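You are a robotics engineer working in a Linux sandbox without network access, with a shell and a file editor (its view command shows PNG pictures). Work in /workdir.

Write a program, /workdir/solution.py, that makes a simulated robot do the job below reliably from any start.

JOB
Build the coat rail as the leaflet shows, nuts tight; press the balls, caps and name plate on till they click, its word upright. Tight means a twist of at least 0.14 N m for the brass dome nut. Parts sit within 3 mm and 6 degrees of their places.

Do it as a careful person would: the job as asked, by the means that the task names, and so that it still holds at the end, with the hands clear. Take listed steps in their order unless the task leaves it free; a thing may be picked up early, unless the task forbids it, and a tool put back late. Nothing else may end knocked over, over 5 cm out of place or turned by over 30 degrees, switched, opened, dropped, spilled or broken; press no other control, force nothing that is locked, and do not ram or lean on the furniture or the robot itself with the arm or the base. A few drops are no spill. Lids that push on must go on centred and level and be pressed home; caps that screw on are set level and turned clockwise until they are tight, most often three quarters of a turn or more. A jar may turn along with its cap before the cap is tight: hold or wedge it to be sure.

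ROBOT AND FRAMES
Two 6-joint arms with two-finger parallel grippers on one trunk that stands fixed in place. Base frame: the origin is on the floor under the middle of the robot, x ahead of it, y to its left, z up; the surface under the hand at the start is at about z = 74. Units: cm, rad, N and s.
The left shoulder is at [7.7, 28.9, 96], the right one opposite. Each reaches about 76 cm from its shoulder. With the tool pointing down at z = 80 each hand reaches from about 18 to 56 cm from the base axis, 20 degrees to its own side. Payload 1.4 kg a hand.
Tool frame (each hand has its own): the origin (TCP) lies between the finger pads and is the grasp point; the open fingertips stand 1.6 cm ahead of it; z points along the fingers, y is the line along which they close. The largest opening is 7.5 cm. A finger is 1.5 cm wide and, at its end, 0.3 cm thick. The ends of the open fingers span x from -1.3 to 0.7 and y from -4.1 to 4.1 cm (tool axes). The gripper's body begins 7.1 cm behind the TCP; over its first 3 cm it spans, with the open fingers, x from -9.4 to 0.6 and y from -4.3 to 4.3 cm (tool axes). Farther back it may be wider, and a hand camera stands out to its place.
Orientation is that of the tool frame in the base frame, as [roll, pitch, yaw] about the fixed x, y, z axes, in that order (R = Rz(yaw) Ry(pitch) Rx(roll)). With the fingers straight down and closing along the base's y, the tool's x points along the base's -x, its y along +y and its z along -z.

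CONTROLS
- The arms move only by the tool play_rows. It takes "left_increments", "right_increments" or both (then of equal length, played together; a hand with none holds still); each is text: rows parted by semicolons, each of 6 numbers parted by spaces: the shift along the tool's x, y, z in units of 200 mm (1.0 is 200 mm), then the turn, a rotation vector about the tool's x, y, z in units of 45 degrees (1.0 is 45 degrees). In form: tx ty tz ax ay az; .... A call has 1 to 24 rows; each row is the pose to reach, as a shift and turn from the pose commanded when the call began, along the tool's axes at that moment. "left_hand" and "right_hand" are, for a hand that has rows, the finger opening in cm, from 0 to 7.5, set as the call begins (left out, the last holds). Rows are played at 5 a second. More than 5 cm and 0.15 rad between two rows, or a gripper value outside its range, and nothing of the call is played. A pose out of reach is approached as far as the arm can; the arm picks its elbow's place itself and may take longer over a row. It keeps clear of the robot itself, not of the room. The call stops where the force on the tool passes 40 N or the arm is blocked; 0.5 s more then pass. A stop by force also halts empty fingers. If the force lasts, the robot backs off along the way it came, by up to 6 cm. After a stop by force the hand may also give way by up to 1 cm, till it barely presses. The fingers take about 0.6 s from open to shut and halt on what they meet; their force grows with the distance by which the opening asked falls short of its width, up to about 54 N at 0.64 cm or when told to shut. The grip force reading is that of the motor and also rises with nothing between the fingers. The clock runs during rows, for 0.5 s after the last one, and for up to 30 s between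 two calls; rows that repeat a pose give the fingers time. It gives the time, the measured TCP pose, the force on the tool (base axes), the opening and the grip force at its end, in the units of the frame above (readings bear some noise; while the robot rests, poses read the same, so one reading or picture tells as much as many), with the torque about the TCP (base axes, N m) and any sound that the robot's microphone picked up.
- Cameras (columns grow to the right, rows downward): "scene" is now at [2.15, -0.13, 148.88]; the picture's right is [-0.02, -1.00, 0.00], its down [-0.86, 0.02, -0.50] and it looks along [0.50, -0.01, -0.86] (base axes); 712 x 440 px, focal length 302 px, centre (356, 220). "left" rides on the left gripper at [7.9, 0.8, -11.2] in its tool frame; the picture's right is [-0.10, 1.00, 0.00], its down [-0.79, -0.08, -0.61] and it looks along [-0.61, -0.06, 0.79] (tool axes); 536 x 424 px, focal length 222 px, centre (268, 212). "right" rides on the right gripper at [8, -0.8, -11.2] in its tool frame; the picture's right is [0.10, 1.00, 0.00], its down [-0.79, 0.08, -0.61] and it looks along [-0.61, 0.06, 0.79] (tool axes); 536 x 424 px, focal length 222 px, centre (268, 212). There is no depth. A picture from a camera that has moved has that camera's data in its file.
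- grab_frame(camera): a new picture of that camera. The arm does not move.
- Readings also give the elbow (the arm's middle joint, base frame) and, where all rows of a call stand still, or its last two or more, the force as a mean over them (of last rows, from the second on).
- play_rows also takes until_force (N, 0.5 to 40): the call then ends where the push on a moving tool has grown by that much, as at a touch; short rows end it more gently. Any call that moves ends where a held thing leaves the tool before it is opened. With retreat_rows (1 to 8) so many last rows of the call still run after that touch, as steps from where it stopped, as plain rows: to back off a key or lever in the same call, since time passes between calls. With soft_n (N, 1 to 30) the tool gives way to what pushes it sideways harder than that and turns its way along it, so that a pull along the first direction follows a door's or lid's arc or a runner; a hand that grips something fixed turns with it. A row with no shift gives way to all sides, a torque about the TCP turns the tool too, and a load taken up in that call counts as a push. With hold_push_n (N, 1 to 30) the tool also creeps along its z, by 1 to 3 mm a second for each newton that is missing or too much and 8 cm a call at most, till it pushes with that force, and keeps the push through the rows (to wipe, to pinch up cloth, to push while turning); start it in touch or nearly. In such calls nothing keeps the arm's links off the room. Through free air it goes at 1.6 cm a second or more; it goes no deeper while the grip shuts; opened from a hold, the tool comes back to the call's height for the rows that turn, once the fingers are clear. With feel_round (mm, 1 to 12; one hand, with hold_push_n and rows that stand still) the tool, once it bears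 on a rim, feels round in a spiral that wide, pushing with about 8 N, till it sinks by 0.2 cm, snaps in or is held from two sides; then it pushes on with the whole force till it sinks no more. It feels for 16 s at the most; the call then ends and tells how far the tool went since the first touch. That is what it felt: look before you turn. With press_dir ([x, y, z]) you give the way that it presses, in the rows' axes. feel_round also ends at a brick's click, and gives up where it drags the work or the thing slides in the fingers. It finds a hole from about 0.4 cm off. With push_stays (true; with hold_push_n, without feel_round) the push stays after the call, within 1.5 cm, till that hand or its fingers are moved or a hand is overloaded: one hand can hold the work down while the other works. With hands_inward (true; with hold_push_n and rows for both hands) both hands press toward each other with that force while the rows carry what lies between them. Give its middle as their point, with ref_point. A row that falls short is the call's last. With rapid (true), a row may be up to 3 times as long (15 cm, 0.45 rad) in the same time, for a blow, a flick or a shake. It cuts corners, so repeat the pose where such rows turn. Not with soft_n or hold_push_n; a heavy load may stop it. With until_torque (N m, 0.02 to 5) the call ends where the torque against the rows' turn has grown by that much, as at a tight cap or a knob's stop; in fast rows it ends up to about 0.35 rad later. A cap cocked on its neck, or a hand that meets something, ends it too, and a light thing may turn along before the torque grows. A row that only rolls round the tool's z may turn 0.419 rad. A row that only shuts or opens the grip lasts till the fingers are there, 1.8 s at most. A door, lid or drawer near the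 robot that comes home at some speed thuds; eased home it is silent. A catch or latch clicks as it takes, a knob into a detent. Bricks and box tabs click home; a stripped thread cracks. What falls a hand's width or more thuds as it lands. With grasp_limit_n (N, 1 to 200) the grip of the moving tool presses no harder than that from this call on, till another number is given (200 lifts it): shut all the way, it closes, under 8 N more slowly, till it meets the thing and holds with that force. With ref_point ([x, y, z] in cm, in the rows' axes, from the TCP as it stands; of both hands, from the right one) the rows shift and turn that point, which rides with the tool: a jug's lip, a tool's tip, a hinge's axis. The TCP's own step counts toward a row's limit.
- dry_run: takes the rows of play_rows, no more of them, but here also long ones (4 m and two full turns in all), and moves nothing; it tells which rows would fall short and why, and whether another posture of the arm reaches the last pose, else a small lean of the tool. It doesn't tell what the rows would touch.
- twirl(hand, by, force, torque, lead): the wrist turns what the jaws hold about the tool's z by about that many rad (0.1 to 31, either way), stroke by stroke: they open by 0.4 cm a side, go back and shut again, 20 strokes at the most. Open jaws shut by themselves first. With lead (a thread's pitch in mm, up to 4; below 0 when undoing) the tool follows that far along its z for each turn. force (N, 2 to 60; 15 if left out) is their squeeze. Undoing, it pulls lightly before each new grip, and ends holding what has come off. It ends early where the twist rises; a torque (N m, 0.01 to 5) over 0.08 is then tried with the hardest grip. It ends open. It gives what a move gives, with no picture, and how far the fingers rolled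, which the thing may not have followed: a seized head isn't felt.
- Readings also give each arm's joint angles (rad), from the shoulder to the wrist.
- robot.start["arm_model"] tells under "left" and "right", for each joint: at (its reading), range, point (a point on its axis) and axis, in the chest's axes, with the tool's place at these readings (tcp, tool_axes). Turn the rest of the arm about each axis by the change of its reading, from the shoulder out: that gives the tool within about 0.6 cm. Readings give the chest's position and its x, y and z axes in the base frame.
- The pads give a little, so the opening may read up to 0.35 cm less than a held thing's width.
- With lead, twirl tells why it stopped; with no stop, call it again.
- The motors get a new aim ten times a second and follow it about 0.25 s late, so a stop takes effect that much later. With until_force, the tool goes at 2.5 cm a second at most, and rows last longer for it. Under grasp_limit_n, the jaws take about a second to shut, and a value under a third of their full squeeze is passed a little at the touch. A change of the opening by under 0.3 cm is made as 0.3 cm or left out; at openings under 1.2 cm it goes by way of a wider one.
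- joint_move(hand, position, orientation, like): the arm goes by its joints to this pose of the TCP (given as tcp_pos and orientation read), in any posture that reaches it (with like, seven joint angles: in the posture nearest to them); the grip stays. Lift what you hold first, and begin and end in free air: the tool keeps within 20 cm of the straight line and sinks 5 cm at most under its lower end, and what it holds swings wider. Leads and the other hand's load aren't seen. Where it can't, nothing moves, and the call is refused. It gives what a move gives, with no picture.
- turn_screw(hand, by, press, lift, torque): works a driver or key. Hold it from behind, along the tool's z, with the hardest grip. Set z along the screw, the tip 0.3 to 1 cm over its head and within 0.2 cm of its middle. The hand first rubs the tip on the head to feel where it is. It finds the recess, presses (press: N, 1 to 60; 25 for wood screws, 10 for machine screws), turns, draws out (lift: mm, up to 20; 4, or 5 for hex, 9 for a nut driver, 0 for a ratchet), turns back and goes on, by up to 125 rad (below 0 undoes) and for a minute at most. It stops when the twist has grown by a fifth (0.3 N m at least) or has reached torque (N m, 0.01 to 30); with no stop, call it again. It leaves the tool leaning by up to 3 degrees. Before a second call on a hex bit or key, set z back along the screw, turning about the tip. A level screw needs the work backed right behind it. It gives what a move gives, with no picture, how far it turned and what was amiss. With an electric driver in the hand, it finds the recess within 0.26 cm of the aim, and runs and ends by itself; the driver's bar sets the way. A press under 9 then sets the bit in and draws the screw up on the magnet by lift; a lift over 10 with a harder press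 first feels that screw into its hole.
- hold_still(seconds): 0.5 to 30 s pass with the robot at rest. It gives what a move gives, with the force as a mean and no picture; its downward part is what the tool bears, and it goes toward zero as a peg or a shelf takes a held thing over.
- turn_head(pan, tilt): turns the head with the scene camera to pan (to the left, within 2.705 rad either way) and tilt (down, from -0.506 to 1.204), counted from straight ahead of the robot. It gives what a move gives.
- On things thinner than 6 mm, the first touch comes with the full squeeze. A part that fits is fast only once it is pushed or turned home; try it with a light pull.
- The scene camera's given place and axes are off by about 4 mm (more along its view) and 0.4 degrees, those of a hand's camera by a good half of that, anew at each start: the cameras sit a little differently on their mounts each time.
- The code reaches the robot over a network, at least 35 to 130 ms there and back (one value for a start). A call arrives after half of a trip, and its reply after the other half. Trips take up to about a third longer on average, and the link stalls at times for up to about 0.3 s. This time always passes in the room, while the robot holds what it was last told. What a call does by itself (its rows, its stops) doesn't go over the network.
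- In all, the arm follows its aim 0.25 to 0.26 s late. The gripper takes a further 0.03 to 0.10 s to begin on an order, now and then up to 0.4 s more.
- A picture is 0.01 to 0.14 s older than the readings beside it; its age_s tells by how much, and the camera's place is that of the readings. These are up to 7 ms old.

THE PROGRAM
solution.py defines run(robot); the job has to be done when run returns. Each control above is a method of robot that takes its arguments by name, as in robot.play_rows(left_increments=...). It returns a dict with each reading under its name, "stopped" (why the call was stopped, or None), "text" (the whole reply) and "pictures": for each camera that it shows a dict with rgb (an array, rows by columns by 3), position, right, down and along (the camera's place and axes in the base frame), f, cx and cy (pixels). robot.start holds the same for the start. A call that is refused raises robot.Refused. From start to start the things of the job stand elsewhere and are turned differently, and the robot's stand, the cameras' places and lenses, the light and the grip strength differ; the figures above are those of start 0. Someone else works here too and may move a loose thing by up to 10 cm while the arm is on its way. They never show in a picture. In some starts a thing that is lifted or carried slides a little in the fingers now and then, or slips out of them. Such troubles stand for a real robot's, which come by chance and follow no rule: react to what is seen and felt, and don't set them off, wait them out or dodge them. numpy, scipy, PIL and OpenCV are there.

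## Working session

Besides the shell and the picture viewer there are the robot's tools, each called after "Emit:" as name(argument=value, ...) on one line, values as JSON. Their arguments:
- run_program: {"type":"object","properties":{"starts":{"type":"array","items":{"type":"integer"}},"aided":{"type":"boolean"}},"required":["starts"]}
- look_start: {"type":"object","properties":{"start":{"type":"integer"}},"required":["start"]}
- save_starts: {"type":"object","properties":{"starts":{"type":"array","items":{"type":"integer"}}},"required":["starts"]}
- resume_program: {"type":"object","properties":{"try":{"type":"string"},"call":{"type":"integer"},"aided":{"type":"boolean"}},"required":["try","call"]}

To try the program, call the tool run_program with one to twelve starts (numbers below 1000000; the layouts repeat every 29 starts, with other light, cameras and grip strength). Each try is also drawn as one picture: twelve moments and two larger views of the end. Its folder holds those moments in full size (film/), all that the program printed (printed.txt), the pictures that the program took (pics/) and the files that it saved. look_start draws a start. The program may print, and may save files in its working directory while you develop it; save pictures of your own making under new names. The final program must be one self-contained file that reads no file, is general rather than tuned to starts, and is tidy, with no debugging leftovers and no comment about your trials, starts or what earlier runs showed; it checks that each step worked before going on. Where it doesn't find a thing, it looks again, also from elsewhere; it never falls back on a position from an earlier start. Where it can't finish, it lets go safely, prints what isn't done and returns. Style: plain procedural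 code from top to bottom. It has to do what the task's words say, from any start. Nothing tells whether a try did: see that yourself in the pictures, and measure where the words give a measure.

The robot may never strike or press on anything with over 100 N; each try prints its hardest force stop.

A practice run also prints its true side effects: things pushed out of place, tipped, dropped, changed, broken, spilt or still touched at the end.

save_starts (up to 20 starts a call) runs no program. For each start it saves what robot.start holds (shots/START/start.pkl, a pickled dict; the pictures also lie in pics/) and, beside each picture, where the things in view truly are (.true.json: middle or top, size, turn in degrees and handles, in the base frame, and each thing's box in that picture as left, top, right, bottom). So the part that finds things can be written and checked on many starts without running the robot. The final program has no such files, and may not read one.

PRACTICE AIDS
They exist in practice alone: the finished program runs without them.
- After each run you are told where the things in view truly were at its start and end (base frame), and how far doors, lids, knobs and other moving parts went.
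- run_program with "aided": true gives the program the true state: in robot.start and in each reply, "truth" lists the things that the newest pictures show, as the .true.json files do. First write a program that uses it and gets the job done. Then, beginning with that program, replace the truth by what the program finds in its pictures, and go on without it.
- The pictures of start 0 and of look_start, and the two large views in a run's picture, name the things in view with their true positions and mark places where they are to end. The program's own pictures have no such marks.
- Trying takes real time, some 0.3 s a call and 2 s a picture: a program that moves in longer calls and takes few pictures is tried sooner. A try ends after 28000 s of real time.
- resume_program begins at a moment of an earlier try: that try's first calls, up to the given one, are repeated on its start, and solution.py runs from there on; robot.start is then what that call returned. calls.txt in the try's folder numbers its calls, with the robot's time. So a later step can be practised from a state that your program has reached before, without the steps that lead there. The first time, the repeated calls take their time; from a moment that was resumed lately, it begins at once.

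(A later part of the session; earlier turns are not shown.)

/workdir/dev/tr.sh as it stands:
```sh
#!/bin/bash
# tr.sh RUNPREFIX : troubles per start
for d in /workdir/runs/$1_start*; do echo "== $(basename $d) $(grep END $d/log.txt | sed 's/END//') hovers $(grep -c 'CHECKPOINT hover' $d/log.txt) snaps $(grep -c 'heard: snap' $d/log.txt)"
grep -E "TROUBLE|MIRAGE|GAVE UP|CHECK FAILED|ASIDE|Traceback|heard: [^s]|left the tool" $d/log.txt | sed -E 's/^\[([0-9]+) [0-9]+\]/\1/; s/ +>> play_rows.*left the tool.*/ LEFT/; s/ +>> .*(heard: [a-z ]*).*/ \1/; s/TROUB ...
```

```bash
cd /workdir/dev; ./tr.sh 048 2>&1 | grep -A1 "start500\|start524\|start517\|start560" | cut -c1-900; sed -n '/^def as_seen/,$p' m91_handle.py
```

```text
== 048_start500 [1693 2889]  cpu 360 real 4012 hovers 20 snaps 7
124 ASIDE nut [28.949 14.939 75.464];544 MIRAGE a hook is not where it was seen;576 MIRAGE a hook is not where it was seen;585 MIRAGE a hook is not where it was seen;614 MIRAGE a hook is not where it was seen;620 MIRAGE a hook is not where it was seen;622 no loose hook is to be seen ;645 LEFT;646 the hook has slipped ;1020 MIRAGE a nut is not where it was seen;
--
== 048_start517 [1571 2546]  cpu 238 real 3769 hovers 19 snaps 7
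102 ASIDE ball [30.503 22.998 77.013];140 ASIDE nut [24.842 23.02 76.749];447 LEFT;447 the arm was stopped on its way ;471 LEFT;471 the arm was stopped on its way ;592 LEFT;592 the arm was stopped on its way ;1316 a ball does not snap in ;
== 048_start524 [1526 2514]  cpu 223 real 3670 hovers 19 snaps 7
258 LEFT;258 the arm was stopped on its way ;312 LEFT;312 the arm was stopped on its way ;891 MIRAGE a nut is not where it was seen;898 MIRAGE a nut is not where it was seen;904 MIRAGE a nut is not where it was seen;910 MIRAGE a nut is not where it was seen;1144 a ball has moved ;
--
== 048_start560 [2883 4634]  cpu 314 real 8123 hovers 19 snaps 7
386 the fingers missed a hook ;555 the fingers missed a hook ;577 the fingers missed a hook ;688 a hook cannot be gripped ;741 the hook has slipped ;766 a hook cannot be gripped ;803 a hook cannot be gripped ;2823 a name does not snap in ;2834 a name cannot be gripped ;
def as_seen(view, models, t):
    """A known pose as one more picture shows it: the first joint's backlash shifts it sideways."""
    across = rot(2, view.q[0])
    t, quality = fit([view], models, t, [0.04, 0.15, 0.04, 1e-4, 1e-4, 0.003], (5, 3, 2.5), across, 0)
    return t, quality[0]


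def holds():
    """Whether the part that was taken is still between the fingers."""
    return W.held is not None and gap(W.held.hand) > W.held.gap - 0.3


def look_at_held():
    """Takes a picture and measures how the held part sits in the fingers."""
    part = W.held
    view = prepare(grab(part.hand))
    across = rot(2, yaw_of(view.tool @ pose(axes=rot(2, np.pi / 2))) + np.pi / 2)
    spread = [0.06, 0.04, 0.2, 0.01, 0.015 if part.kind in ROUND else 0.04, 1e-4 if part.kind in ROUND else 0.015]
    t, quality = fit([view], outline(part), view.tool @ part.taken, spread, (7, 4, 2.5), across, 0)
    note("   held", across.T @ (t - view.tool @ part.taken)[:3, 3], across.T @ turn_of(t[:3, :3] @ (view.tool @ part.taken)[:3, :3].T), quality, gap(part.hand))
    if not holds() or (quality[0] < 0.12 and part.kind not in ROUND):
        raise Trouble("the %s has slipped" % part.kind)
    part.in_hand = inverse(view.tool) @ t
    view.free &= 1 - paint(view, SHAPES[part.kind], t, 3)
    return view


def lift(hand, by, opening=None):
    """Moves a hand straight up, as far as it reaches."""
    path = line(aimed(hand), shifted(aimed(hand), by * UP), 0.9)
    path = path[np.cumprod(joint_room(motors_for(hand, path)) > 0) > 0]
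    return len(path) > 0 and play(hand, path, opening, free=False)


def let_go(hand):
    """Opens the fingers and lifts them off the held part, which stays where it is."""
    part, W.held = W.held, None
    part.pose = tool(hand) @ part.in_hand
    opening = opening_for(tool(hand), part.grip.width[0], obstacles())
    W.parts.append(part)
    play(hand, [tool(hand)], free=False)
    play(hand, [aimed(hand)], opening, free=False)
    lift(hand, 3)


def grasp(part, way):
    """Closes the fingers on a part."""
    hand, grip, width = way.hand, way.grip.pose[0], way.grip.width[0]
    travel(hand, shifted(way.pose @ grip, 2.3 * UP), way.opening)
    D.tag = "over"
    t, quality = as_seen(prepare(grab(hand)), outline(part), way.pose)
    note("   over", (t - way.pose)[:3, 3], quality)
    if quality < 0.05:
        raise Trouble("a %s has moved" % part.kind)
    target = t @ grip
    before = force(hand)
    if not play(hand, line(aimed(hand), shifted(target, 0.3 * UP), 0.7)) or force(hand)[2] > max(before[2], 0) + 9:
        raise Trouble("the fingers met something")
    play(hand, [target])
    settle(hand, target, 0.1, PAD, 3)
    note("   down", apply(tool(hand), PAD) - apply(target, PAD), force(hand) - before)
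    play(hand, [aimed(hand)] * 2, 0, free=False)
    note("   shut", gap(hand), width)
    if not -0.6 < gap(hand) - width < 0.3:
        play(hand, [aimed(hand)], max(way.opening, gap(hand) + 0.5), free=False)
        raise Trouble("the fingers missed a %s" % part.kind)
    # The fingers draw the part to the middle between them.
    held = inverse(t) @ tool(hand)
    part.taken = part.in_hand = inverse(held @ pose([0, (inverse(held) @ grip)[1, 3], 0]))
    part.hand, part.gap, part.grip = hand, gap(hand), way.grip
    W.held, W.parts = part, without(W.parts, part)


def is_fast():
    """Whether the held part resists a light pull; if not, it is left a little higher."""
    hand = W.held.hand
    start = tool(hand)
    play(hand, [start], free=False)
    for _ in range(2):
        lift(hand, 0.8)
        note("   pull", (tool(hand) - start)[:3, 3], force(hand))
        if force(hand)[2] < -4.5:
            play(hand, [start], free=False)
            return True
    return False


def lift_off():
    """Lifts the held part, unless it hangs on the rail, which lies loose in its jig."""
    hand = W.held.hand
    if within(tool(hand)[:3, 3], W.rail, JIG) and (W.snapped or is_fast()):
        let_go(hand)
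        raise Trouble("a %s is stuck on the rail" % W.parts[-1].kind)
    lift(hand, 3)


def take_up():
    """Lifts the held part and looks how it hangs."""
    lift_off()
    D.tag = "lifted"
    look_at_held()
    W.held.grip.pose = inverse(W.held.in_hand)


def height_over(place):
    return (tool(W.held.hand) @ W.held.in_hand)[2, 3] - place[2, 3]


def lower(place, least, push):
    """Lowers the held part step by step till it meets this force, or is sent to that height over a place.

    Returns its height there, freed of what the arm gives under the force."""
    hand = W.held.hand
    start, free = aimed(hand), [force(hand)[2]]
    for down in np.arange(0.2, height_over(place) - least + 0.1, 0.2):
        if force(hand)[2] > np.clip(np.median(free), 0, 1) + push:
            break
        free.append(force(hand)[2])
        play(hand, [shifted(start, -down * UP)], free=False)
        note("   lower", down, (tool(hand) @ W.held.in_hand - place)[:3, 3], force(hand))
    return height_over(place) + 0.025 * max(force(hand)[2] - 5, 0)


def put_down(places, onward):
    """Puts the held part on the table in the best of these poses; if it hangs askew, the table may have to right it."""
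    part, hand, grips = W.held, W.held.hand, W.held.grip.repeat(2)
    grips.pose[1] = inverse(part.taken)
    tools, cost, drop = put_effort(hand, places, grips, obstacles())
    cost += onward[:, None] + [0, 3]
    if not np.isfinite(cost.min()):
        raise Trouble("there is no room to put a %s down" % part.kind)
    best, grip = np.unravel_index(cost.argmin(), cost.shape)
    target = tools[best, grip]
    note("   put", places[best, :3, 3], "tilt %.0f" % np.degrees(np.arccos(min(places[best, 2, 2], 1))), grip, cost[best, grip], onward[best], drop[best, grip])
    travel(hand, shifted(target, 2 * UP))
    before = force(hand)
    play(hand, line(aimed(hand), shifted(target, 0.4 * UP), 0.7))
    lower(target @ part.in_hand, -0.4, 4)
    note("   landed", (tool(hand) - target)[:3, 3], force(hand) - before)
    if not holds():
        raise Trouble("the %s has slipped" % part.kind)
    let_go(hand)
    part.pose = places[best]


def sweep(part, hand, start, shift, push):
    """Shifts a part on the table with the shut fingers."""
    note("SWEEP", hand, part.kind, middle_of(part), shift, push, desc(start), start[:3, 1], tip_height(start))
    travel(hand, shifted(start, 2 * UP), 0)
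    play(hand, line(aimed(hand), start, 0.6), free=not push)
    play(hand, [pushing(hand, start, -push * UP)], free=False)
    note("   at", (tool(hand) - start)[:3, 3], force(hand))
    play(hand, line(aimed(hand), shifted(aimed(hand), shift + 0.5 * unit(shift)), 0.4), free=False, until_force=20)
    note("   to", (tool(hand) - start)[:3, 3], force(hand))
    part.pose = shifted(part.pose, shift)
    lift(hand, 3 + push / 4)


def fetch(part):
    """Sweeps a part in till it can be gripped.  Returns it as it then lies."""
    for _ in range(12):
        way = None if grippable(part) else best_sweep(part)
        if way is None:
            break
        sweep(part, *way)
        W.lost = middle_of(part)
        part = find_loose(part.kind, part.colour, W.lost)
    return part


def relay(part, way):
    """Takes a part and puts it down as a plan has it."""
    grasp(part, way)
    take_up()
    put_down(way.places, way.onward)


def plan_or_askew(part, seat, hands):
    """A plan for a part; a round one that lies too awkwardly is taken as if it stood, to be put aside."""
    way = plan(part, seat, hands)
    if way is None and part.kind in ROUND:
        part.pose = tilted(part.kind, middle_of(part), UP)
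        way = plan(part, None, hands)
    return way


def approach(part, seat):
    """A plan for taking a part, made after the hand that is to take it has measured it."""
    way = plan_or_askew(part, seat, SIDE)
    if way is not None and way.hand != part.hand:
        examine(part, way.hand)
        way = plan_or_askew(part, seat, [way.hand])
    if way is None:
        raise Trouble("a %s cannot be gripped" % part.kind)
    note("plan", way.hand, "direct" if way.places is None else "staged", way.cost, way.opening, desc(way.pose @ way.grip.pose[0]), way.grip.width)
    return way


def make_ready(part, seat):
    """Frees a part, and puts it down and takes it anew till it can go straight to its seat.  Returns that last plan."""
    for _ in range(9):
        blockers = strays(part, seat) or in_the_way(part)
        moved = blockers[W.rng.integers(len(blockers))] if blockers else part
        note("ASIDE" if blockers else "", material(moved), middle_of(moved))
        if blockers and not proves_real(moved, part.hand):
            continue
        way = approach(moved, None if blockers else seat)
        if way.places is None:
            return way
        relay(moved, way)
        way = plan(part, seat, SIDE)
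        examine(part, way.hand if way else part.hand)
    raise Trouble("a %s cannot be turned upright" % part.kind)
```

```bash
cd /workdir/runs; f(){ grep -v "lower \|held \|hover \|rail \[\|  tap \|push \[\|over \[\|down \[" 048_start$1/log.txt | awk -F'[][ ]' -v a=$2 -v b=$3 '$2>=a && $2<=b' | cut -c1-165; echo; }; f 500 530 700; f 531 2280 2420; f 560 2780 2883; f 223 1560 1640; f 512 640 700
```

```text
[535 841] check hook 2 [-0.013 -0.004  0.021] [ 0.    -0.003 -0.001] [0.722 0.671 0.622]
[535 841] CHECKPOINT done hook 2 call 535 cpu 143 real 1285
[544 867] examine left hook [25.822 64.182 74.835] -> [26.019 64.506 74.683] tilt 95 yaw 102 [0.15  0.076 0.237]
[544 867] MIRAGE a hook is not where it was seen
[576 989] examine right hook [80.626 -1.904 77.   ] -> [79.222 -1.831 76.694] tilt 0 yaw 179 [0.151 0.1   0.127]
[576 989] MIRAGE a hook is not where it was seen
[585 1016] examine left hook [31.329 60.981 74.835] -> [29.535 61.544 76.925] tilt 0 yaw 179 [0.048 0.037 0.049]
[585 1016] MIRAGE a hook is not where it was seen
[614 1107] examine right hook [ 20.472 -54.961  74.835] -> [ 20.9   -55.737  76.91 ] tilt 0 yaw -172 [0.054 0.054 0.041]
[614 1107] MIRAGE a hook is not where it was seen
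[620 1121] examine right hook [ 23.109 -57.996  74.835] -> [ 21.755 -57.987  74.824] tilt 95 yaw 0 [0.126 0.083 0.176]
[620 1121] MIRAGE a hook is not where it was seen
[622 1130] TROUBLE no loose hook is to be seen 
[630 1154] check hook 3 [0.229 0.141 0.542] [-0.014 -0.042  0.034] [0.07  0.049 0.062]
[639 1177] examine left hook [25.822 64.182 74.835] -> [26.065 64.573 74.726] tilt 95 yaw 102 [0.122 0.173 0.223]
[639 1177]  hook [26.065 64.573 74.726]
[639 1177] plan left staged 5.210 2.700 yaw 12 pitch 35 [1.2]
[644 1186]    shut 1.120 1.200
[646 1188] TROUBLE the hook has slipped 
[653 1200] check hook 3 [ 0.236 -0.023  0.684] [-0.005 -0.031 -0.002] [0.053 0.028 0.056]
[661 1226] examine left hook [25.534 63.972 74.835] -> [25.45  64.21  74.665] tilt 95 yaw 104 [0.211 0.317 0.324]
[661 1226]  hook [25.45  64.21  74.665]
[661 1226] plan left staged 5.486 2.700 yaw 14 pitch 45 [1.2]
[666 1235]    shut 1.120 1.200
[668 1236]    put [44.252 67.3   74.   ] tilt 0 0 2.894 2.665 0.000
[674 1246]    landed [-0.041  0.017 -0.255] [ 1.2 -0.2  2.2]
[684 1262] examine left hook [42. 66. 77.] -> [41.823 66.052 76.998] tilt 0 yaw 30 [0.57  0.499 0.536]
[684 1262]  hook [41.823 66.052 76.998]
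[684 1262] plan left direct 0.178 3.300 yaw 30 pitch 30 [1.8]
[695 1282]    shut 1.690 1.800

[2286 3450] check ball 2 [-0.028  0.035  0.105] [ 0.018  0.001 -0.   ] [0.459 0.33  0.483]
[2286 3450] CHECKPOINT done ball 2 call 2286 cpu 174 real 6392
[2295 3469] examine right ball [ 51.277 -26.169  75.91 ] -> [ 50.866 -25.828  76.237] tilt 55 yaw -163 [0.382 0.146 0.075]
[2295 3469] MIRAGE a ball is not where it was seen
[2313 3510] examine left ball [63.631 11.312 77.61 ] -> [63.84  11.169 76.192] tilt 128 yaw 2 [0.096 0.095 0.161]
[2313 3510] MIRAGE a ball is not where it was seen
[2364 3623] TROUBLE no loose ball is to be seen 
[2371 3637] check ball 3 [ 0.25  -0.011  0.438] [-0.005  0.001 -0.   ] [0.05  0.038 0.03 ]
[2379 3651] examine right ball [ 51.277 -26.179  75.91 ] -> [ 51.073 -25.962  75.83 ] tilt 0 yaw 0 [0.376 0.621 0.259]
[2379 3651]  ball [ 51.073 -25.962  75.83 ]
[2379 3651] plan right direct 0.275 3.700 yaw 40 pitch 40 [2.2]
[2385 3662]    tip [ -2.542 -14.421   6.287] [ 0.001  0.004 -0.028] [0.281 0.356 0.322]
[2390 3669]    shut 2.070 2.200

[2786 4498]    shut 5.500 5.540
[2808 4520]    catch 0 0.28 -0.10 [-0.024  0.021 -0.096] F [-0.7 -0.5  6.6] T [-0.11  0.03  0.  ] gap 5.500
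[2823 4535] TROUBLE a name does not snap in 
[2831 4551] check name 0 [-0.058 -0.063  0.149] [0.02  0.044 0.024] [0.378 0.448 0.592]
[2834 4558] TROUBLE a name cannot be gripped 
[2841 4571] check name 0 [ 0.035 -0.017  0.031] [-0.016  0.003 -0.004] [0.584 0.575 0.52 ]
[2844 4577] plan left direct 83.874 6.040 yaw 0 pitch 50 [5.54]
[2856 4599]    shut 5.520 5.540
[2866 4610]    catch 2 0.16 -0.11 [-0.086  0.217 -0.111] F [-0.2  0.2  1.9] T [ 0.   -0.05  0.03] gap 5.520
[2872 4614]    >> play_rows {} ['heard: snap']
[2881 4628] check name 0 [ 0.165 -0.011 -0.143] [-0.019 -0.001 -0.012] [0.435 0.432 0.484]
[2881 4628] CHECKPOINT done name 0 call 2881 cpu 314 real 8119
[2883 4634] END cpu 314 real 8123

[1571 2503]    started 0.23 0.00 0.23 [-4.369 -3.153  2.426] F [-11.1  -0.4  19.7] T [0.02 0.09 0.01] gap 2.070
[1573 2505]    pull [0.672 2.43  1.379] [ 8.  11.5 -4.3]
[1574 2506]    pull [0.687 2.626 2.067] [ 6.2  9.3 -5.7]
[1577 2510]    stroke 0.0 0.00 0.24 True [0.906 0.27  2.899] F [-7.  -1.1 13.6] T [0.1  0.11 0.03] gap 2.070
[1578 2510]    >> play_rows {'rapid': True, 'right_hand': 3.1} ["right hand out of reach, approached as far as the arm can: row 9 (row 9: the arm would meet the robo
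[1579 2516]    stroke 0.2 0.23 0.25 True [-41.622 -28.918  -1.321] F [-3.4 -6.1  9.2] T [0.37 0.32 0.36] gap 0.000
[1579 2516] TROUBLE a nut has come off 
[1580 2516]    >> play_rows {} ["right hand out of reach, approached as far as the arm can: row 9 (row 9: the arm would meet the robot's body; short by 1.1 cm and 0.
[1580 2518] TROUBLE the arm was stopped on its way 
[1588 2536] check nut 3 [0.008 0.035 0.572] [-0.012 -0.004 -0.   ] [0.478 0.403 0.591]
[1597 2557] examine right nut [65.87   0.457 79.044] -> [65.784  0.412 78.805] tilt 0 yaw -0 [0.422 0.421 0.456]
[1597 2557] plan right direct 11.126 3.640 yaw -0 pitch 50 [2.14]
[1609 2576]    shut 2.070 2.140
[1614 2580]    started 0.23 0.00 0.23 [ 0.35  -0.053  0.701] F [-7.3 -2.4  7.7] T [ 0.02  0.05 -0.01] gap 2.070
[1615 2582]    pull [-0.142 -0.149 -0.118] [2.9 2.3 1.6]
[1615 2582]    pull [-0.142 -0.149 -0.118] [2.9 2.3 1.6]
[1617 2583]    pull [-0.085 -0.021  0.381] [ 0.  -0.4 -0.9]
[1617 2583]    pull [-0.085 -0.021  0.381] [ 0.  -0.4 -0.9]
[1636 2597]    started 0.23 0.00 0.23 [ 0.21  -0.082  0.407] F [-6.4 -4.   3.8] T [ 0.19 -0.06  0.03] gap 2.070
[1638 2598]    pull [-0.101  0.151  0.346] [ 0.9 -0.9 -7.6]

[640 1011]    stroke 22.6 0.00 2.26 True [ 0.073 -0.044  0.044] F [-0.7 -1.3 -0.1] T [-0.04 -0.22  0.03] gap 2.040
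[642 1017]    stroke 24.9 0.00 2.26 True [0.023 0.024 0.134] F [-4.2  0.6  0.2] T [ 0.13 -0.29 -0.04] gap 2.080
[644 1023]    stroke 27.1 0.00 2.27 True [0.123 0.015 0.192] F [ 4.7 -2.4  1. ] T [0.13 0.2  0.04] gap 2.080
[646 1029]    stroke 29.4 0.00 2.27 True [ 0.122 -0.017  0.025] F [ 2.1 -0.8  1.5] T [ 0.1  -0.1  -0.04] gap 2.040
[648 1036]    stroke 31.7 0.01 2.27 True [0.053 0.032 0.053] F [ 3.3 -1.   1.7] T [-0.06  0.21  0.07] gap 2.080
[650 1039]    >> play_rows {'rapid': True, 'until_torque': 0.14, 'left_hand': 0.0} ['stopped in row 12 (left hand): the torque grew by the amount asked; the commande
[650 1042]    stroke 33.9 0.22 2.18 False [0.061 0.03  0.013] F [-3.4 -0.1 -2.6] T [ 0.09 -0.21 -0.18] gap 2.080
[653 1050]    stroke 35.9 -0.01 0.88 True [ 1.779  0.799 -0.165] F [5.6 2.8 0.6] T [ 0.09 -0.02  0.01] gap 0.000
[653 1050] TROUBLE a nut has come off 
[660 1059] check nut 0 [-0.013  0.052  0.025] [0.003 0.022 0.   ] [0.231 0.246 0.456]
[662 1064] plan left direct 1.823 3.640 yaw -10 pitch -1 [2.14]
[673 1083]    shut 2.040 2.140
[675 1084]    >> play_rows {'until_torque': 0.3} ['stopped in row 4 (left hand): the torque grew by the amount asked; the commanded pose is now the measured one']
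[675 1085]    started 2.44 1.21 1.25 [0.025 0.009 0.037] F [-0.8  0.  -1. ] T [-0.01  0.06 -0.03] gap 2.040
[677 1087]    pull [ 0.039 -0.04   0.369] [-4.8 -0.2 -8.4]
[680 1090]    >> play_rows {'rapid': True, 'until_torque': 0.14, 'left_hand': 0.0} ['stopped in row 5 (left hand): the torque grew by the amount asked; the commanded
[680 1091]    stroke 0.0 -0.01 0.07 False [ 0.095  0.08  -0.19 ] F [3.1 0.9 2.3] T [ 0.05  0.05 -0.42] gap 2.060
[683 1094]    >> play_rows {'until_torque': 0.2} ['stopped in row 4 (left hand): the torque grew by the amount asked; the commanded pose is now the measured one']
[683 1096]    stroke 0.1 -0.04 0.11 False [-0.062 -0.168 -0.121] F [2.5 0.3 0.6] T [ 0.02  0.08 -0.09] gap 2.060
[686 1098]    >> play_rows {'until_torque': 0.2} ['stopped in row 3 (left hand): the torque grew by the amount asked; the commanded pose is now the measured one']
[686 1099]    stroke 0.2 -0.01 0.09 False [-0.101 -0.154 -0.041] F [ 1.5 -1.   1.1] T [ 0.03  0.1  -0.06] gap 2.060
[689 1102]    >> play_rows {'until_torque': 0.2} ['stopped in row 3 (left hand): the torque grew by the amount asked; the commanded pose is now the measured one']
[689 1103]    stroke 0.3 -0.00 0.10 False [-0.071 -0.122 -0.165] F [ 0.  -0.5  0. ] T [ 0.06  0.11 -0.02] gap 2.060
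[692 1106]    >> play_rows {'until_torque': 0.2} ['stopped in row 3 (left hand): the torque grew by the amount asked; the commanded pose is now the measured one']
[692 1107]    stroke 0.4 -0.00 0.10 False [-0.042 -0.082 -0.084] F [3.3 0.6 1.7] T [ 0.04  0.09 -0.1 ] gap 2.060
[695 1109]    >> play_rows {'until_torque': 0.2} ['stopped in row 3 (left hand): the torque grew by the amount asked; the commanded pose is now the measured one']
[695 1111]    stroke 0.5 -0.01 0.11 False [-0.071 -0.158 -0.134] F [-1.9 -0.7  0.6] T [-0.03 -0.07  0.01] gap 2.060
[698 1113]    >> play_rows {'until_torque': 0.2} ['stopped in row 3 (left hand): the torque grew by the amount asked; the commanded pose is now the measured one']
[698 1114]    stroke 0.7 -0.00 0.09 False [ 0.018 -0.09  -0.008] F [ 2.  -0.3  0.4] T [ 0.04 -0.02 -0.05] gap 2.040
```

```bash
cd /workdir/runs; awk -F'[][ ]' '$2>=1540 && $2<=1582' 048_start223/log.txt | cut -c1-330; sed -n '1566,1582p' 048_start223/calls.txt | cut -c1-420
```

```text
[1540 2478]    over [-0.023  0.029  0.031] 0.612
[1542 2480]    down [ 0.011 -0.04  -0.122] [-2.1  0.4  0.2]
[1543 2482]    shut 2.070 2.140
[1545 2483]    held [-0.009  0.016  0.016] [-0.001 -0.006  0.   ] [0.575] 2.070
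[1549 2490]    held [-0.008 -0.013  0.002] [ 0.    -0.005 -0.   ] [0.276] 2.070
[1549 2490]    hover [ 0.131 -0.193  1.909] [-0.172  0.11   0.071] 0.325 yaw -0 pitch 50
[1551 2491]    held [-0.011 -0.015 -0.003] [ 0.    -0.007 -0.   ] [0.233] 2.070
[1551 2491]    hover [ 0.018 -0.245  1.47 ] [-0.265  0.286  0.127] 0.311 yaw -0 pitch 50
[1553 2492]    held [-0.003 -0.006  0.005] [ 0.    -0.001  0.   ] [0.175] 2.070
[1553 2492]    hover [-0.193  0.041  0.937] [-0.159  0.211  0.231] 0.318 yaw -0 pitch 50
[1555 2492]    held [-0.001 -0.002  0.031] [ 0. -0.  0.] [0.062] 2.070
[1555 2492]    hover [0.057 0.238 1.433] [-0.186  0.139  0.034] 0.308 yaw -0 pitch 50
[1557 2493]    held [-0.    -0.001  0.007] [ 0.    -0.001  0.   ] [0.085] 2.070
[1557 2493]    hover [-0.107  0.164  1.428] [-0.026 -0.015  0.177] 0.305 yaw -0 pitch 50
[1559 2494]    held [-0.003 -0.009  0.018] [ 0.    -0.001 -0.   ] [0.176] 2.070
[1559 2494]    hover [ 0.018 -0.003  1.502] [-0.005 -0.007  0.183] 0.309 yaw -1 pitch 50
[1561 2495]    held [ 0.005  0.008 -0.014] [-0.     0.003  0.   ] [0.167] 2.070
[1561 2495]    hover [-0.066 -0.073  1.284] [-0.03  -0.036  0.143] 0.320 yaw -0 pitch 50
[1563 2496]    held [-0.005 -0.012  0.003] [ 0.    -0.001 -0.   ] [0.147] 2.070
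[1563 2496]    hover [0.109 0.044 1.51 ] [-0.091 -0.001  0.089] 0.308 yaw -0 pitch 50
[1563 2496] CHECKPOINT hover nut 3 call 1563 cpu 288 real 4478
[1564 2497]    lower 0.200 [0.019 0.023 1.183] [-5.3 -1.8  0.6]
[1565 2498]    lower 0.400 [0.048 0.003 1.093] [-0.7 -0.1  0.6]
[1566 2498]    lower 0.600 [0.05  0.051 0.713] [-4.4 -3.   0.4]
[1567 2499]    lower 0.800 [0.054 0.042 0.594] [-2.5 -0.6  1.5]
[1568 2500]    lower 1.000 [ 0.067 -0.063  0.526] [-2.5  0.4  5.1]
[1569 2501]    lower 1.200 [ 0.073 -0.037  0.499] [-3.2 -0.4  6.9]
[1571 2503]    started 0.23 0.00 0.23 [-4.369 -3.153  2.426] F [-11.1  -0.4  19.7] T [0.02 0.09 0.01] gap 2.070
[1573 2505]    pull [0.672 2.43  1.379] [ 8.  11.5 -4.3]
[1574 2506]    pull [0.687 2.626 2.067] [ 6.2  9.3 -5.7]
[1577 2510]    stroke 0.0 0.00 0.24 True [0.906 0.27  2.899] F [-7.  -1.1 13.6] T [0.1  0.11 0.03] gap 2.070
[1578 2510]    >> play_rows {'rapid': True, 'right_hand': 3.1} ["right hand out of reach, approached as far as the arm can: row 9 (row 9: the arm would meet the robot's body; short by 2.4 cm and 0.0 rad)"]
[1579 2516]    stroke 0.2 0.23 0.25 True [-41.622 -28.918  -1.321] F [-3.4 -6.1  9.2] T [0.37 0.32 0.36] gap 0.000
[1579 2516] TROUBLE a nut has come off 
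[1580 2516]    >> play_rows {} ["right hand out of reach, approached as far as the arm can: row 9 (row 9: the arm would meet the robot's body; short by 1.1 cm and 0.0 rad)"]
[1580 2518] TROUBLE the arm was stopped on its way 
1566 2498.5 s play_rows
1567 2499.3 s play_rows
1568 2500.1 s play_rows
1569 2500.9 s play_rows
1570 2501.8 s play_rows
1571 2503.2 s play_rows
1572 2504.3 s play_rows
1573 2505.0 s play_rows
1574 2505.8 s play_rows
1575 2506.6 s play_rows
1576 2508.2 s play_rows
1577 2509.8 s play_rows
1578 2512.3 s play_rows
1579 2515.8 s play_rows
1580 2518.4 s play_rows
1581 2521.2 s play_rows
1582 2526.7 s play_rows
```

```bash
cd /workdir/dev; cat m92_seat.py
```

```text
# ---------------------------------------------------------------- the seats

# Where on its station each kind of part sits (x, z), how far it goes down over its stud,
# pin or clip, and the height below which it is surely over them.
SEATS = {"plate": (0.5, 0, 1.5, 0.45), "hook": (STUD_X, 0.4, 1.1, 0.27), "nut": (STUD_X, 0.83, 0.67, 0.67),
         "ball": (0, 0, 0.75, 0.4), "cap": (SCREW_X, 0, 0.5, 0.17), "name": (SCREW_X, 0, 0.4, 0.16)}


def fitted(kind, index):
    return next((part for part in W.fitted if (part.kind, part.index) == (kind, index)), None)


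def on_rail(kind, index):
    """A seat's pose in the rail's frame."""
    if kind == "ball":
        return fitted("hook", index).on_rail @ pose(HOOK_TIP)
    return pose([SEATS[kind][0], {"cap": SCREWS, "name": [0]}.get(kind, STATIONS)[index], SEATS[kind][1]])


def landmarks(y, span):
    """The bare steel and the plates, nuts and caps near a place along the rail."""
    steel = []
    for piece in STEEL:
        at, level = piece.mean(0), 0
        for part in W.fitted:
            if part.kind != "ball" and abs(part.on_rail[1, 3] - at[1]) < 1:
                level = max(level, {"plate": 0.4, "hook": 0.83}.get(part.kind, 9))
        if abs(at[1] - y) < span and piece[:, 2].max() > level + 0.2:
            steel.append(np.c_[piece[:, :2], np.maximum(piece[:, 2], level), piece[:, 2] > level])
    parts = [(material(part), [apply(on_rail(part.kind, part.index), SHAPES[part.kind][0])]) for part in W.fitted
             if part.kind in ("plate", "nut", "cap") and abs(part.on_rail[1, 3] - y) < span]
    return parts + ([("steel", steel)] if steel else [])


def look_at_rail(hand, local):
    """Pictures of a place on the rail, freed of the first joint's backlash, and the rail's pose in them."""
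    for _ in range(3):
        views = look_round(hand, apply(W.rail @ local, 0.7 * UP), 3)
        t, quality = fit(views, landmarks(local[1, 3], 13), W.rail, [0.25, 0.25, 0.15, 0.002, 0.002, 0.003], (7, 4, 3, 2.5))
        note("   rail", (inverse(W.rail) @ t)[:3, 3], yaw_of(t) - yaw_of(W.rail), quality, np.array([v.swivel for v in views]) * 1e3)
        if np.median(quality) > 0.1:
            for view in views:
                view.pose = pose(arm_base(hand), rot(2, view.swivel)) @ shifted(view.pose, -arm_base(hand))
            return views, t
    raise Trouble("the rail cannot be made out")


def find_seat(hand, kind, index):
    """Measures a seat.  Returns what marks it, the pose of that, and the seat's pose on it."""
    local = on_rail(kind, index)
    D.tag = "side"
    views, frame = look_at_rail(hand, local)
    if kind != "ball":
        return landmarks(local[1, 3], 13), frame, local
    neck = [("hook", SHAPES["hook"][1:])]
    frame = frame @ fitted("hook", index).on_rail
    frame = fit(views, neck, frame, [0.1, 0.1, 0.1, 0.01, 0.01, 0.03], (4, 2.5), slack=5e-4)[0]
    end = [("hook", [np.c_[piece, piece[:, 2] > low]]) for piece, low in ((SHAPES["hook"][-1], 5.5), (HOOK_PIN, 6.1))]
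    tip, quality = fit(views, end, frame, [0.06, 0.06, 0.06, 1e-4, 1e-4, 1e-4], (3, 2.5), slack=5e-4)
    note("   tip", apply(inverse(W.rail), apply(frame, HOOK_TIP)), (tip - frame)[:3, 3], quality)
    return neck, frame, inverse(frame) @ pose(apply(tip, HOOK_TIP))


def hover(index, models, frame, local):
    """Brings the held part down to just over its seat by sight.  Returns the seat as the hand sees it."""
    part, hand, kind = W.held, W.held.hand, W.held.kind
    cost = seat_effort(hand, kind, shifted(W.rail @ on_rail(kind, index), 0.2 * UP), part.grip, obstacles())[0]
    if not np.isfinite(cost.min()):
        raise Trouble("the %s is not held fit for its seat" % kind)
    local = local @ TURNS[kind][cost.argmin()]
    ends = {"plate": [(-1.2, 0), (1.2, 0)], "hook": [(-2.4, 0), (0, 0)], "name": [(0, -1.2), (0, 1.2)]}
    points = np.pad(ends.get(kind, [(0, 0)]), ((0, 0), (0, 1)))
    seat, least = frame @ local, SEATS[kind][2] + 0.35
    above = shifted(seat, (least + 1.5) * UP) @ inverse(part.in_hand)
    travel(hand, true_pose(hand, raised(hand, above, 2.2)))
    play(hand, line(aimed(hand), above, 0.6))
    D.tag = "hover"
    for tries, rise in enumerate([1, 0.6, 0.3, 0] + [0.8, 0.5, 0.25, 0] * 2):
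        play(hand, [shifted(seat, (least + rise) * UP) @ inverse(part.in_hand)])
        seen, quality = as_seen(look_at_held(), models, frame)
        seat = seen @ local
        miss = apply(tool(hand) @ part.in_hand, points) - apply(seat, points)
        note("   hover", miss.ravel(), (seen - frame)[:3, 3], quality, desc(tool(hand)))
        if rise == 0 and np.linalg.norm(miss[:, :2], axis=1).max() < 0.08 + 0.01 * tries:
            break
    return seat


def status(what, seat):
    hand = W.held.hand
    note("   " + what, (tool(hand) @ W.held.in_hand - seat)[:3, 3], "F", force(hand), "T", np.array(W.reply[hand + "_torque"]), "gap", gap(hand))
    D.rows.append((what, D.calls, hand, W.held.kind, W.aim[hand], read_pose(hand), force(hand), W.reply[hand + "_torque"]))


def about(t, centre, angles):
    """A pose turned clockwise about an upright axis."""
    return pose(centre, rot(2, -np.asarray(angles))) @ shifted(t, -centre)


def work_down(seat):
    """Lowers the held part; where it bears too early, taps round with it till it sinks on.

    Returns whether it got down over its stud, pin or clip."""
    hand, kind = W.held.hand, W.held.kind
    start, inward = aimed(hand), np.arctan2(*(arm_base(hand) - seat[:3, 3])[1::-1])
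    heights, bias = [], np.zeros(3)
    for tap in range(16):
        if tap:
            wanted = rot(2, inward + 2.4 * (tap - 1)) @ [0.11 * np.sqrt(tap), 0, 0]
            twist = 0 if kind in ROUND else 0.035 * np.sin(1.7 * (tap - 1))
            touch = shifted(about(start, seat[:3, 3], twist), wanted + bias + (aimed(hand) - start)[2, 3] * UP)
            play(hand, [shifted(aimed(hand), 0.9 * UP), *shifted(touch, np.outer([0.9, 0.45], UP))], free=False)
            bias += 0.5 * (wanted - (tool(hand) @ W.held.in_hand - seat)[:3, 3]) * [1, 1, 0]
        heights.append(lower(seat, -0.6, 4))
        status("tap %d %.2f" % (tap, heights[-1]), seat)
        if not holds():
            raise Trouble("the %s has slipped" % kind)
        if not W.snapped and np.linalg.norm((tool(hand) @ W.held.in_hand - seat)[:2, 3]) > 0.8 and heights[-1] < 0.6:
            return False
        if W.snapped or heights[-1] < SEATS[kind][3] or (kind == "cap" and heights[-1] < np.median(heights[:-1] or 0) - 0.2):
            return True
    return False


def catch_clip(seat):
    """Sets the name plate down tilted, draws it till a corner of its hollow catches the clip, and lays it flat.

    Returns whether it sank over the clip."""
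    hand, grip = W.held.hand, inverse(W.held.in_hand)
    corners = np.array([(-1, 1, 0), (1, 1, 0), (-1, -1, 0), (1, -1, 0)])
    tilted_over = seat @ pose(0.35 * corners + 0.8 * UP, turn(corners[:, [1, 0, 2]] * [-0.04, 0.12, 0])) @ grip
    cost = effort(hand, shifted(tilted_over, -0.4 * UP), W.held.grip.width, obstacles())
    for i in np.argsort(cost)[:max((cost < cost.min() + 4).sum(), 1)]:
        inward = -seat[:3, :3] @ corners[i]
        play(hand, [shifted(aimed(hand), 0.9 * UP), shifted(tilted_over[i], 0.3 * UP), tilted_over[i]])
        play(hand, [tilted_over[i]])
        height, start = lower(seat, -0.3, 2.5), tool(hand)
        shares = np.minimum(np.arange(8) / 6, 1)
        play(hand, [pushing(hand, shifted(start, 0.45 * k * inward), 3.3 * k * inward - UP) for k in shares], free=False)
        flat = pose((tool(hand) @ W.held.in_hand)[:3, 3] - 0.2 * UP, seat[:3, :3]) @ grip
        play(hand, [pushing(hand, t, 2.2 * inward - 4 * UP) for t in line(tool(hand), flat, 1, 0.04)], free=False)
        play(hand, [pushing(hand, pose(tool(hand)[:3, 3], flat[:3, :3]), -4 * UP)], free=False)
        status("catch %d %.2f %.2f" % (i, height, height_over(seat)), seat)
        if not holds():
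            raise Trouble("the name has slipped")
        if W.snapped or height_over(seat) < height - 0.11:
            return True
    return False


def press_on(seat):
    """Presses a ball, a cap or the name plate home, ever harder.  Returns whether it snapped in."""
    hand = W.held.hand
    if not (catch_clip if W.held.kind == "name" else work_down)(seat):
        return False
    # The wrist gives way across this line, and is led that way to keep the push upright.
    start, stiff = aimed(hand), unit(tool(hand)[:3, :3] @ (HAND + WRIST * UP))
    for _ in range(22):
        if W.snapped or force(hand)[2] > 32 or np.linalg.norm(force(hand)) > 37 or height_over(seat) < -1.2:
            break
        aside = force(hand) * [1, 1, 0]
        if not play(hand, [shifted(aimed(hand), (aside - (aside @ stiff) * stiff) / 20 - 0.25 * UP)], free=False):
            break
        status("push", seat)
    pressed = force(hand)[2] > 12
    if not W.snapped:
        play(hand, line(aimed(hand), start, 0.7), free=False)
    if W.snapped or not pressed:
        return W.snapped
    let_go(hand)
    raise Trouble("a %s does not snap in" % W.parts[-1].kind)


# How far to either side fingers that straddle a hook can turn.
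STRADDLE = 0.115


def turned_from(start, hand):
    """How far a hand is turned clockwise from a pose."""
    return (1 - turn_of(tool(hand)[:3, :3] @ start[:3, :3].T)[2]) % (2 * np.pi) - 1


def screw_on(seat):
    """Starts a nut on its stud and turns it down, stroke by stroke.  Returns whether it got tight."""
    part, hand = W.held, W.held.hand
    turns = pose(seat[:3, 3] + 0.2 * UP, W.rail[:3, :3]) @ TURNS["nut"]
    steps, cost = free_strokes(effort(hand, turns @ inverse(part.in_hand), part.grip.width, obstacles()))
    first = cost.argmin()
    span, ahead = (np.radians(10 * steps[first]), 0) if steps[first] else (2 * STRADDLE, STRADDLE)
    lower(seat, -0.1, 5)
    begun = wrap(yaw_of(turns[first]) + ahead - np.arctan2(-tool(hand)[0, 1], tool(hand)[1, 1]))
    centre = (tool(hand) @ part.in_hand)[:3, 3]
    start, turned, stops = about(tool(hand), centre, -begun), 0, 0
    if begun < 0.3:
        play(hand, [about(aimed(hand), centre, -begun)], free=False)
        begun = 0
    angles = np.linspace(0, max(span - begun, 0), int(span / 0.13) + 2)
    play(hand, about(aimed(hand), centre, angles), free=False, until_torque=0.3)
    status("started %.2f %.2f %.2f" % (span, begun, turned_from(start, hand)), seat)
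    if not is_fast():
        return False
    angles = np.linspace(0, span, int(span / 0.26) + 2)
    while turned < 80:
        stroke = about(shifted(start, -min(turned / 63, 0.55) * UP), centre, angles)
        back = stroke[angles < turned_from(start, hand) - 0.05][::-1]
        play(hand, np.r_[[aimed(hand)], back, stroke[:1]], 3.1, free=False, rapid=True)
        opened = turned_from(start, hand)
        if force(hand)[2] < 5:
            # The hand creeps off over many strokes, and is drawn back while it is free.
            W.aim[hand] = shifted(W.aim[hand], 0.3 * (read_pose(hand) - W.aim[hand])[:3, 3])
        if stops:
            play(hand, stroke[:1], 0, free=False)
            slowly = np.arange(0, min(0.65 * span, 0.9), min(0.1 * span, 0.06))
            free = play(hand, about(stroke[0], centre, slowly[1:]), free=False, until_torque=0.2)
        else:
            free = play(hand, np.r_[stroke[[0, 0]], stroke], 0, free=False, rapid=True, until_torque=0.14)
        status("stroke %.1f %.2f %.2f %s" % (turned, opened, turned_from(start, hand), free), seat)
        gained = turned_from(start, hand) - opened
        turned += max(gained, 0.1)
        if not holds():
            raise Trouble("a nut has come off")
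        stops = 0 if free else stops + 1
        if stops >= (3 if turned > 30 else 8) and gained < 0.2:
            return True
    let_go(hand)
    raise Trouble("a nut does not get tight")


def on_seat(kind, index):
    """The part that is seen to lie on a seat, or None."""
    local = on_rail(kind, index)
    part = SimpleNamespace(kind=kind, colour=PLATES[index] if kind == "plate" else None, index=index, pose=W.rail @ local,
                           hand=nearest_hand(apply(W.rail, local[:3, 3])))
    D.tag = "check"
    for _ in range(3 if W.fast or W.snapped else 1):
        views, frame = look_at_rail(part.hand, local)
        spread = [0.3, 0.3, 0.3, 0.03, 0.03, 1e-4 if kind in ROUND else 0.05]
        part.pose, quality = fit(views, outline(part), frame @ local @ pose(0.2 * UP), spread, (9, 6, 4, 2.5), slack=5e-4)
        part.off = inverse(frame @ local) @ part.pose
        note("check", kind, index, part.off[:3, 3], turn_of(part.off[:3, :3]), quality); truth(part.pose, kind)
        if np.median(quality) > 0.2:
            part.on_rail = local @ part.off
            return part
    W.fast = W.snapped = False
    return None


def is_home(part):
    """Whether a part that lies on its seat is fast and in its place."""
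    in_place = np.abs(part.off[:3, 3]).max() < 0.3 and np.linalg.norm(turn_of(part.off[:3, :3])) < 0.15
    return W.snapped if part.kind in ("ball", "cap", "name") else in_place and (W.fast or part.kind != "nut")
```

```bash
cd /workdir/dev; sed -n 60,292p m1_base.py
```

```text
def inverse(t):
    axes = np.swapaxes(t[..., :3, :3], -1, -2)
    return pose(-(axes @ t[..., :3, 3:])[..., 0], axes)


def apply(t, points):
    """Points of a pose's own frame, in the outer frame."""
    points = np.asarray(points, float)
    if points.ndim == 1:
        return t[..., :3, :3] @ points + t[..., :3, 3]
    return points @ np.swapaxes(t[..., :3, :3], -1, -2) + t[..., None, :3, 3]


def shifted(t, by):
    """A pose moved along the base axes."""
    return pose(t[..., :3, 3] + by, t[..., :3, :3])


def unit(v):
    return v / (np.linalg.norm(v, axis=-1, keepdims=True) + 1e-12)


def wrap(angle):
    return (angle + np.pi) % (2 * np.pi) - np.pi


def yaw_of(t):
    return np.arctan2(t[..., 1, 0], t[..., 0, 0])


def pointing(yaw, pitch=0.0, lean=0.0):
    """Tool axes: fingers down, facing yaw, pitched that way and leant sideways."""
    return rot(2, yaw) @ rot(1, -np.asarray(pitch)) @ rot(0, lean) @ np.diag([-1.0, 1, -1])


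# -------------------------------------------------------------- kinematics
# Joints: azimuth, shoulder, elbow, wrist pitch, wrist lean, wrist roll.

UPPER_ARM, FOREARM, WRIST, HAND = 26.4, np.array([-6, 0, 24.5]), 7.4, np.array([4.4, 0, 16.63])
STRAIGHT = np.arctan2(-FOREARM[0], FOREARM[2])
LOWEST = np.array([-2.4, -0.7, 0.52, -1.5, -1.2, -2.0])
HIGHEST = np.array([2.4, 1.9, 2.5, 1.5, 1.2, 2.0])
STIFFNESS = np.array([330, 380, 250, 15, 12.5, 10])
# Where a hand's camera sits in the tool frame, before calibration.
MOUNT = {"left": pose([7.95, 0.78, -11.21], turn([-0.4965, -0.548, 1.6012])),
         "right": pose([7.95, -0.78, -11.21], turn([-0.533, -0.4838, 1.415]))}


def arm_base(hand):
    return np.array([6.0, 30.0 * SIDE[hand], 96.0])


def outness(points):
    """How far points lie from the axis of the nearer arm."""
    return np.hypot(points[..., 0] - 6, np.abs(points[..., 1]) - 30)


def forward(hand, q):
    axes = rot(2, q[..., 0])
    p = arm_base(hand) + axes @ [2.0, 0, 0]
    for joint, link in ((1, UPPER_ARM * UP), (2, FOREARM), (3, WRIST * UP)):
        axes = axes @ rot(1, q[..., joint])
        p = p + axes @ link
    axes = axes @ rot(0, q[..., 4]) @ rot(2, q[..., 5])
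    return pose(p + axes @ HAND, axes)


def backward(hand, t):
    """Joint angles for tool poses; the arm is stretched out where they are out of reach."""
    w = apply(t, -HAND) - arm_base(hand)
    azimuth = np.arctan2(w[..., 1], w[..., 0])
    m = rot(2, -azimuth) @ t[..., :3, :3]
    pitch = np.arctan2(m[..., 0, 2], m[..., 2, 2]) % (2 * np.pi)
    x = np.hypot(w[..., 0], w[..., 1]) - 2 - WRIST * np.sin(pitch)
    z = w[..., 2] - WRIST * np.cos(pitch)
    fore = np.linalg.norm(FOREARM)
    cosine = (x * x + z * z - UPPER_ARM ** 2 - fore ** 2) / (2 * UPPER_ARM * fore)
    bend = np.arccos(np.clip(cosine, -1, 1))
    shoulder = np.arctan2(x, z) - np.arctan2(fore * np.sin(bend), UPPER_ARM + fore * np.cos(bend))
    elbow = bend + STRAIGHT
    return np.stack([azimuth, shoulder, elbow, pitch - shoulder - elbow,
                     -np.arcsin(np.clip(m[..., 1, 2], -1, 1)),
                     np.arctan2(m[..., 1, 0], m[..., 1, 1])], -1)


def sag(q):
    """How far the links hang beyond their motors under their own weight."""
    upper, fore, wrist = np.moveaxis(np.cumsum(q[..., 1:4], -1), -1, 0)
    ahead = (rot(1, wrist) @ rot(0, q[..., 4]))[..., 2]
    load4 = 0.73 * np.sin(wrist) + 0.71 * ahead[..., 0]
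    load3 = load4 + 4.57 * np.sin(fore) - 1.12 * np.cos(fore)
    load = np.stack([0 * upper, load3 + 7.75 * np.sin(upper), load3, load4,
                     -0.71 * ahead[..., 1] * np.cos(wrist), 0 * upper], -1)
    return np.radians(load * [0, 0.04, 0.045, 0.31, 0.57, 0]
                      + np.tanh(20 * load) * [0, 0.18, 0.08, 0.105, 0.055, 0])


def offset(errors):
    """How far an arm seems shifted as a whole.

    An arm's errors are 6 joint offsets, the shift and turn of its camera, and
    the shift and tilt of its base.  The readings make up for the shift that
    the joint offsets give the tool in a middling posture."""
    made_up = [[0, 8, 30.4, 24, 0, 0], [-36, 0, 0, 0, 16.6, -4.4], [0, 34, 20, -4.4, 0, 0]] @ errors[:6]
    return made_up + errors[12:15] + [0.15, 0, -0.13]


def footing(hand, errors):
    tilt = rot(0, errors[15]) @ rot(1, errors[16] - 0.012)
    return pose(arm_base(hand) + offset(errors), tilt) @ pose(-arm_base(hand))


def folded(q, errors, undo=False):
    """Joint angles with the elbow bent by what the offset takes from the reach, the more so the straighter it is."""
    lack = (offset(errors) @ rot(2, q[..., 0])[..., :1])[..., 0] ** 2 / 51.6 ** 2
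    bend = q[..., 2] - STRAIGHT
    share = np.sin(bend / 2) ** 2 + 1e-9
    if undo:
        root = np.sqrt(np.maximum((share + lack) ** 2 - 4 * lack, 0))
        share = (share + lack + root) / 2 * (root > 0.7 * np.sqrt(lack)) * (bend > 0)
    else:
        share = share + lack / share - lack
    return q + (2 * np.arcsin(np.sqrt(np.minimum(share, 1))) - bend)[..., None] * [0, -0.49, 1, -0.51, 0, 0]


def true_pose(hand, q, errors=None):
    """The tool's true pose at these motor angles."""
    errors = W.errors[hand] if errors is None else errors
    q = folded(q, errors) + errors[:6]
    return footing(hand, errors) @ forward(hand, q + sag(q))


def mount(hand, errors=None):
    errors = W.errors[hand] if errors is None else errors
    return shifted(MOUNT[hand] @ pose(axes=turn(errors[9:12])), errors[6:9])


def motors_for(hand, t):
    errors = W.errors[hand]
    q = backward(hand, inverse(footing(hand, errors)) @ t)
    return folded(q - sag(q) - errors[:6], errors, undo=True)


def joint_room(q):
    """The least distance of the joints from their ends; below 0 is out of reach."""
    return np.minimum(q - LOWEST, HIGHEST - q).min(-1)


def read_pose(hand):
    axes = Rotation.from_euler("xyz", W.reply[hand + "_orientation"]).as_matrix()
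    return pose(W.reply[hand + "_tcp_pos"], axes)


def motors(hand):
    return backward(hand, read_pose(hand))


def tool(hand):
    return true_pose(hand, motors(hand))


def force(hand):
    return np.array(W.reply[hand + "_contact_force"], float)


def gap(hand):
    return W.reply[hand + "_finger_gap"]


# ------------------------------------------------------------------ motion

def steps_between(poses):
    """Shift and turn from each pose of a path to the next."""
    shift = np.linalg.norm(np.diff(poses[:, :3, 3], axis=0), axis=1)
    return shift, Rotation.from_matrix((inverse(poses[:-1]) @ poses[1:])[:, :3, :3]).magnitude()


def line(start, end, step=1.0, swing=0.1):
    """Poses on the straight way from one to the other, without the first."""
    shift, spin = end[:3, 3] - start[:3, 3], turn_of(end[:3, :3] @ start[:3, :3].T)
    n = int(max(np.linalg.norm(shift) / step, np.linalg.norm(spin) / swing) + 0.999) or 1
    part = np.arange(1, n + 1)[:, None] / n
    return pose(start[:3, 3] + part * shift, turn(part * spin) @ start[:3, :3])


def play(hand, path, opening=None, free=True, **options):
    """Plays true tool poses as rows.  Returns whether all of them were played.

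    W.aim holds the pose that the motors were last told.  After a move through
    free air it is drawn toward the reading, so that repeating a pose closes in
    on it."""
    rows = forward(hand, motors_for(hand, np.asarray(path)))
    shift, spin = steps_between(np.concatenate([W.aim[hand][None], rows]))
    most = 0.44 if options.get("rapid") else 0.145
    if shift.max() > 4.8 or spin.max() > most:
        ends = zip([W.aim[hand]] + list(rows), rows)
        rows = np.concatenate([line(a, b, 4.8, most) for a, b in ends])
    if opening is not None:
        options[hand + "_hand"] = float(np.clip(opening, 0, 7.5))
    for first in range(0, len(rows), 24):
        batch = rows[first:first + 24]
        local = inverse(W.aim[hand]) @ batch
        numbers = np.c_[local[:, :3, 3] / 20, turn_of(local[:, :3, :3]) / (np.pi / 4)]
        options[hand + "_increments"] = ";".join(" ".join("%.5f" % x for x in row) for row in numbers)
        W.reply = W.robot.play_rows(**options)
        options.pop(hand + "_hand", None)
        W.snapped |= "snap" in W.reply["text"] or "click" in W.reply["text"]
        if W.reply["stopped"] or "out of reach" in W.reply["text"]:
            W.aim[hand] = read_pose(hand)
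            return False
        W.aim[hand] = batch[-1]
    if free:
        reading = read_pose(hand)
        spin = turn_of(reading[:3, :3] @ W.aim[hand][:3, :3].T)
        W.aim[hand] = pose((W.aim[hand][:3, 3] + reading[:3, 3]) / 2, turn(spin / 2) @ W.aim[hand][:3, :3])
    return True


def aimed(hand):
    """The true pose that the hand was last sent to."""
    return true_pose(hand, backward(hand, W.aim[hand]))


def settle(hand, target, within=0.06, point=(0, 0, 0), tries=6):
    """Repeats a pose in free air till a point of the tool rests that near its place."""
    for _ in range(tries):
        if np.linalg.norm((apply(tool(hand), point) - apply(target, point)) * [1, 1, 0.6]) < within:
            break
        play(hand, [target])


def pushing(hand, t, push):
```

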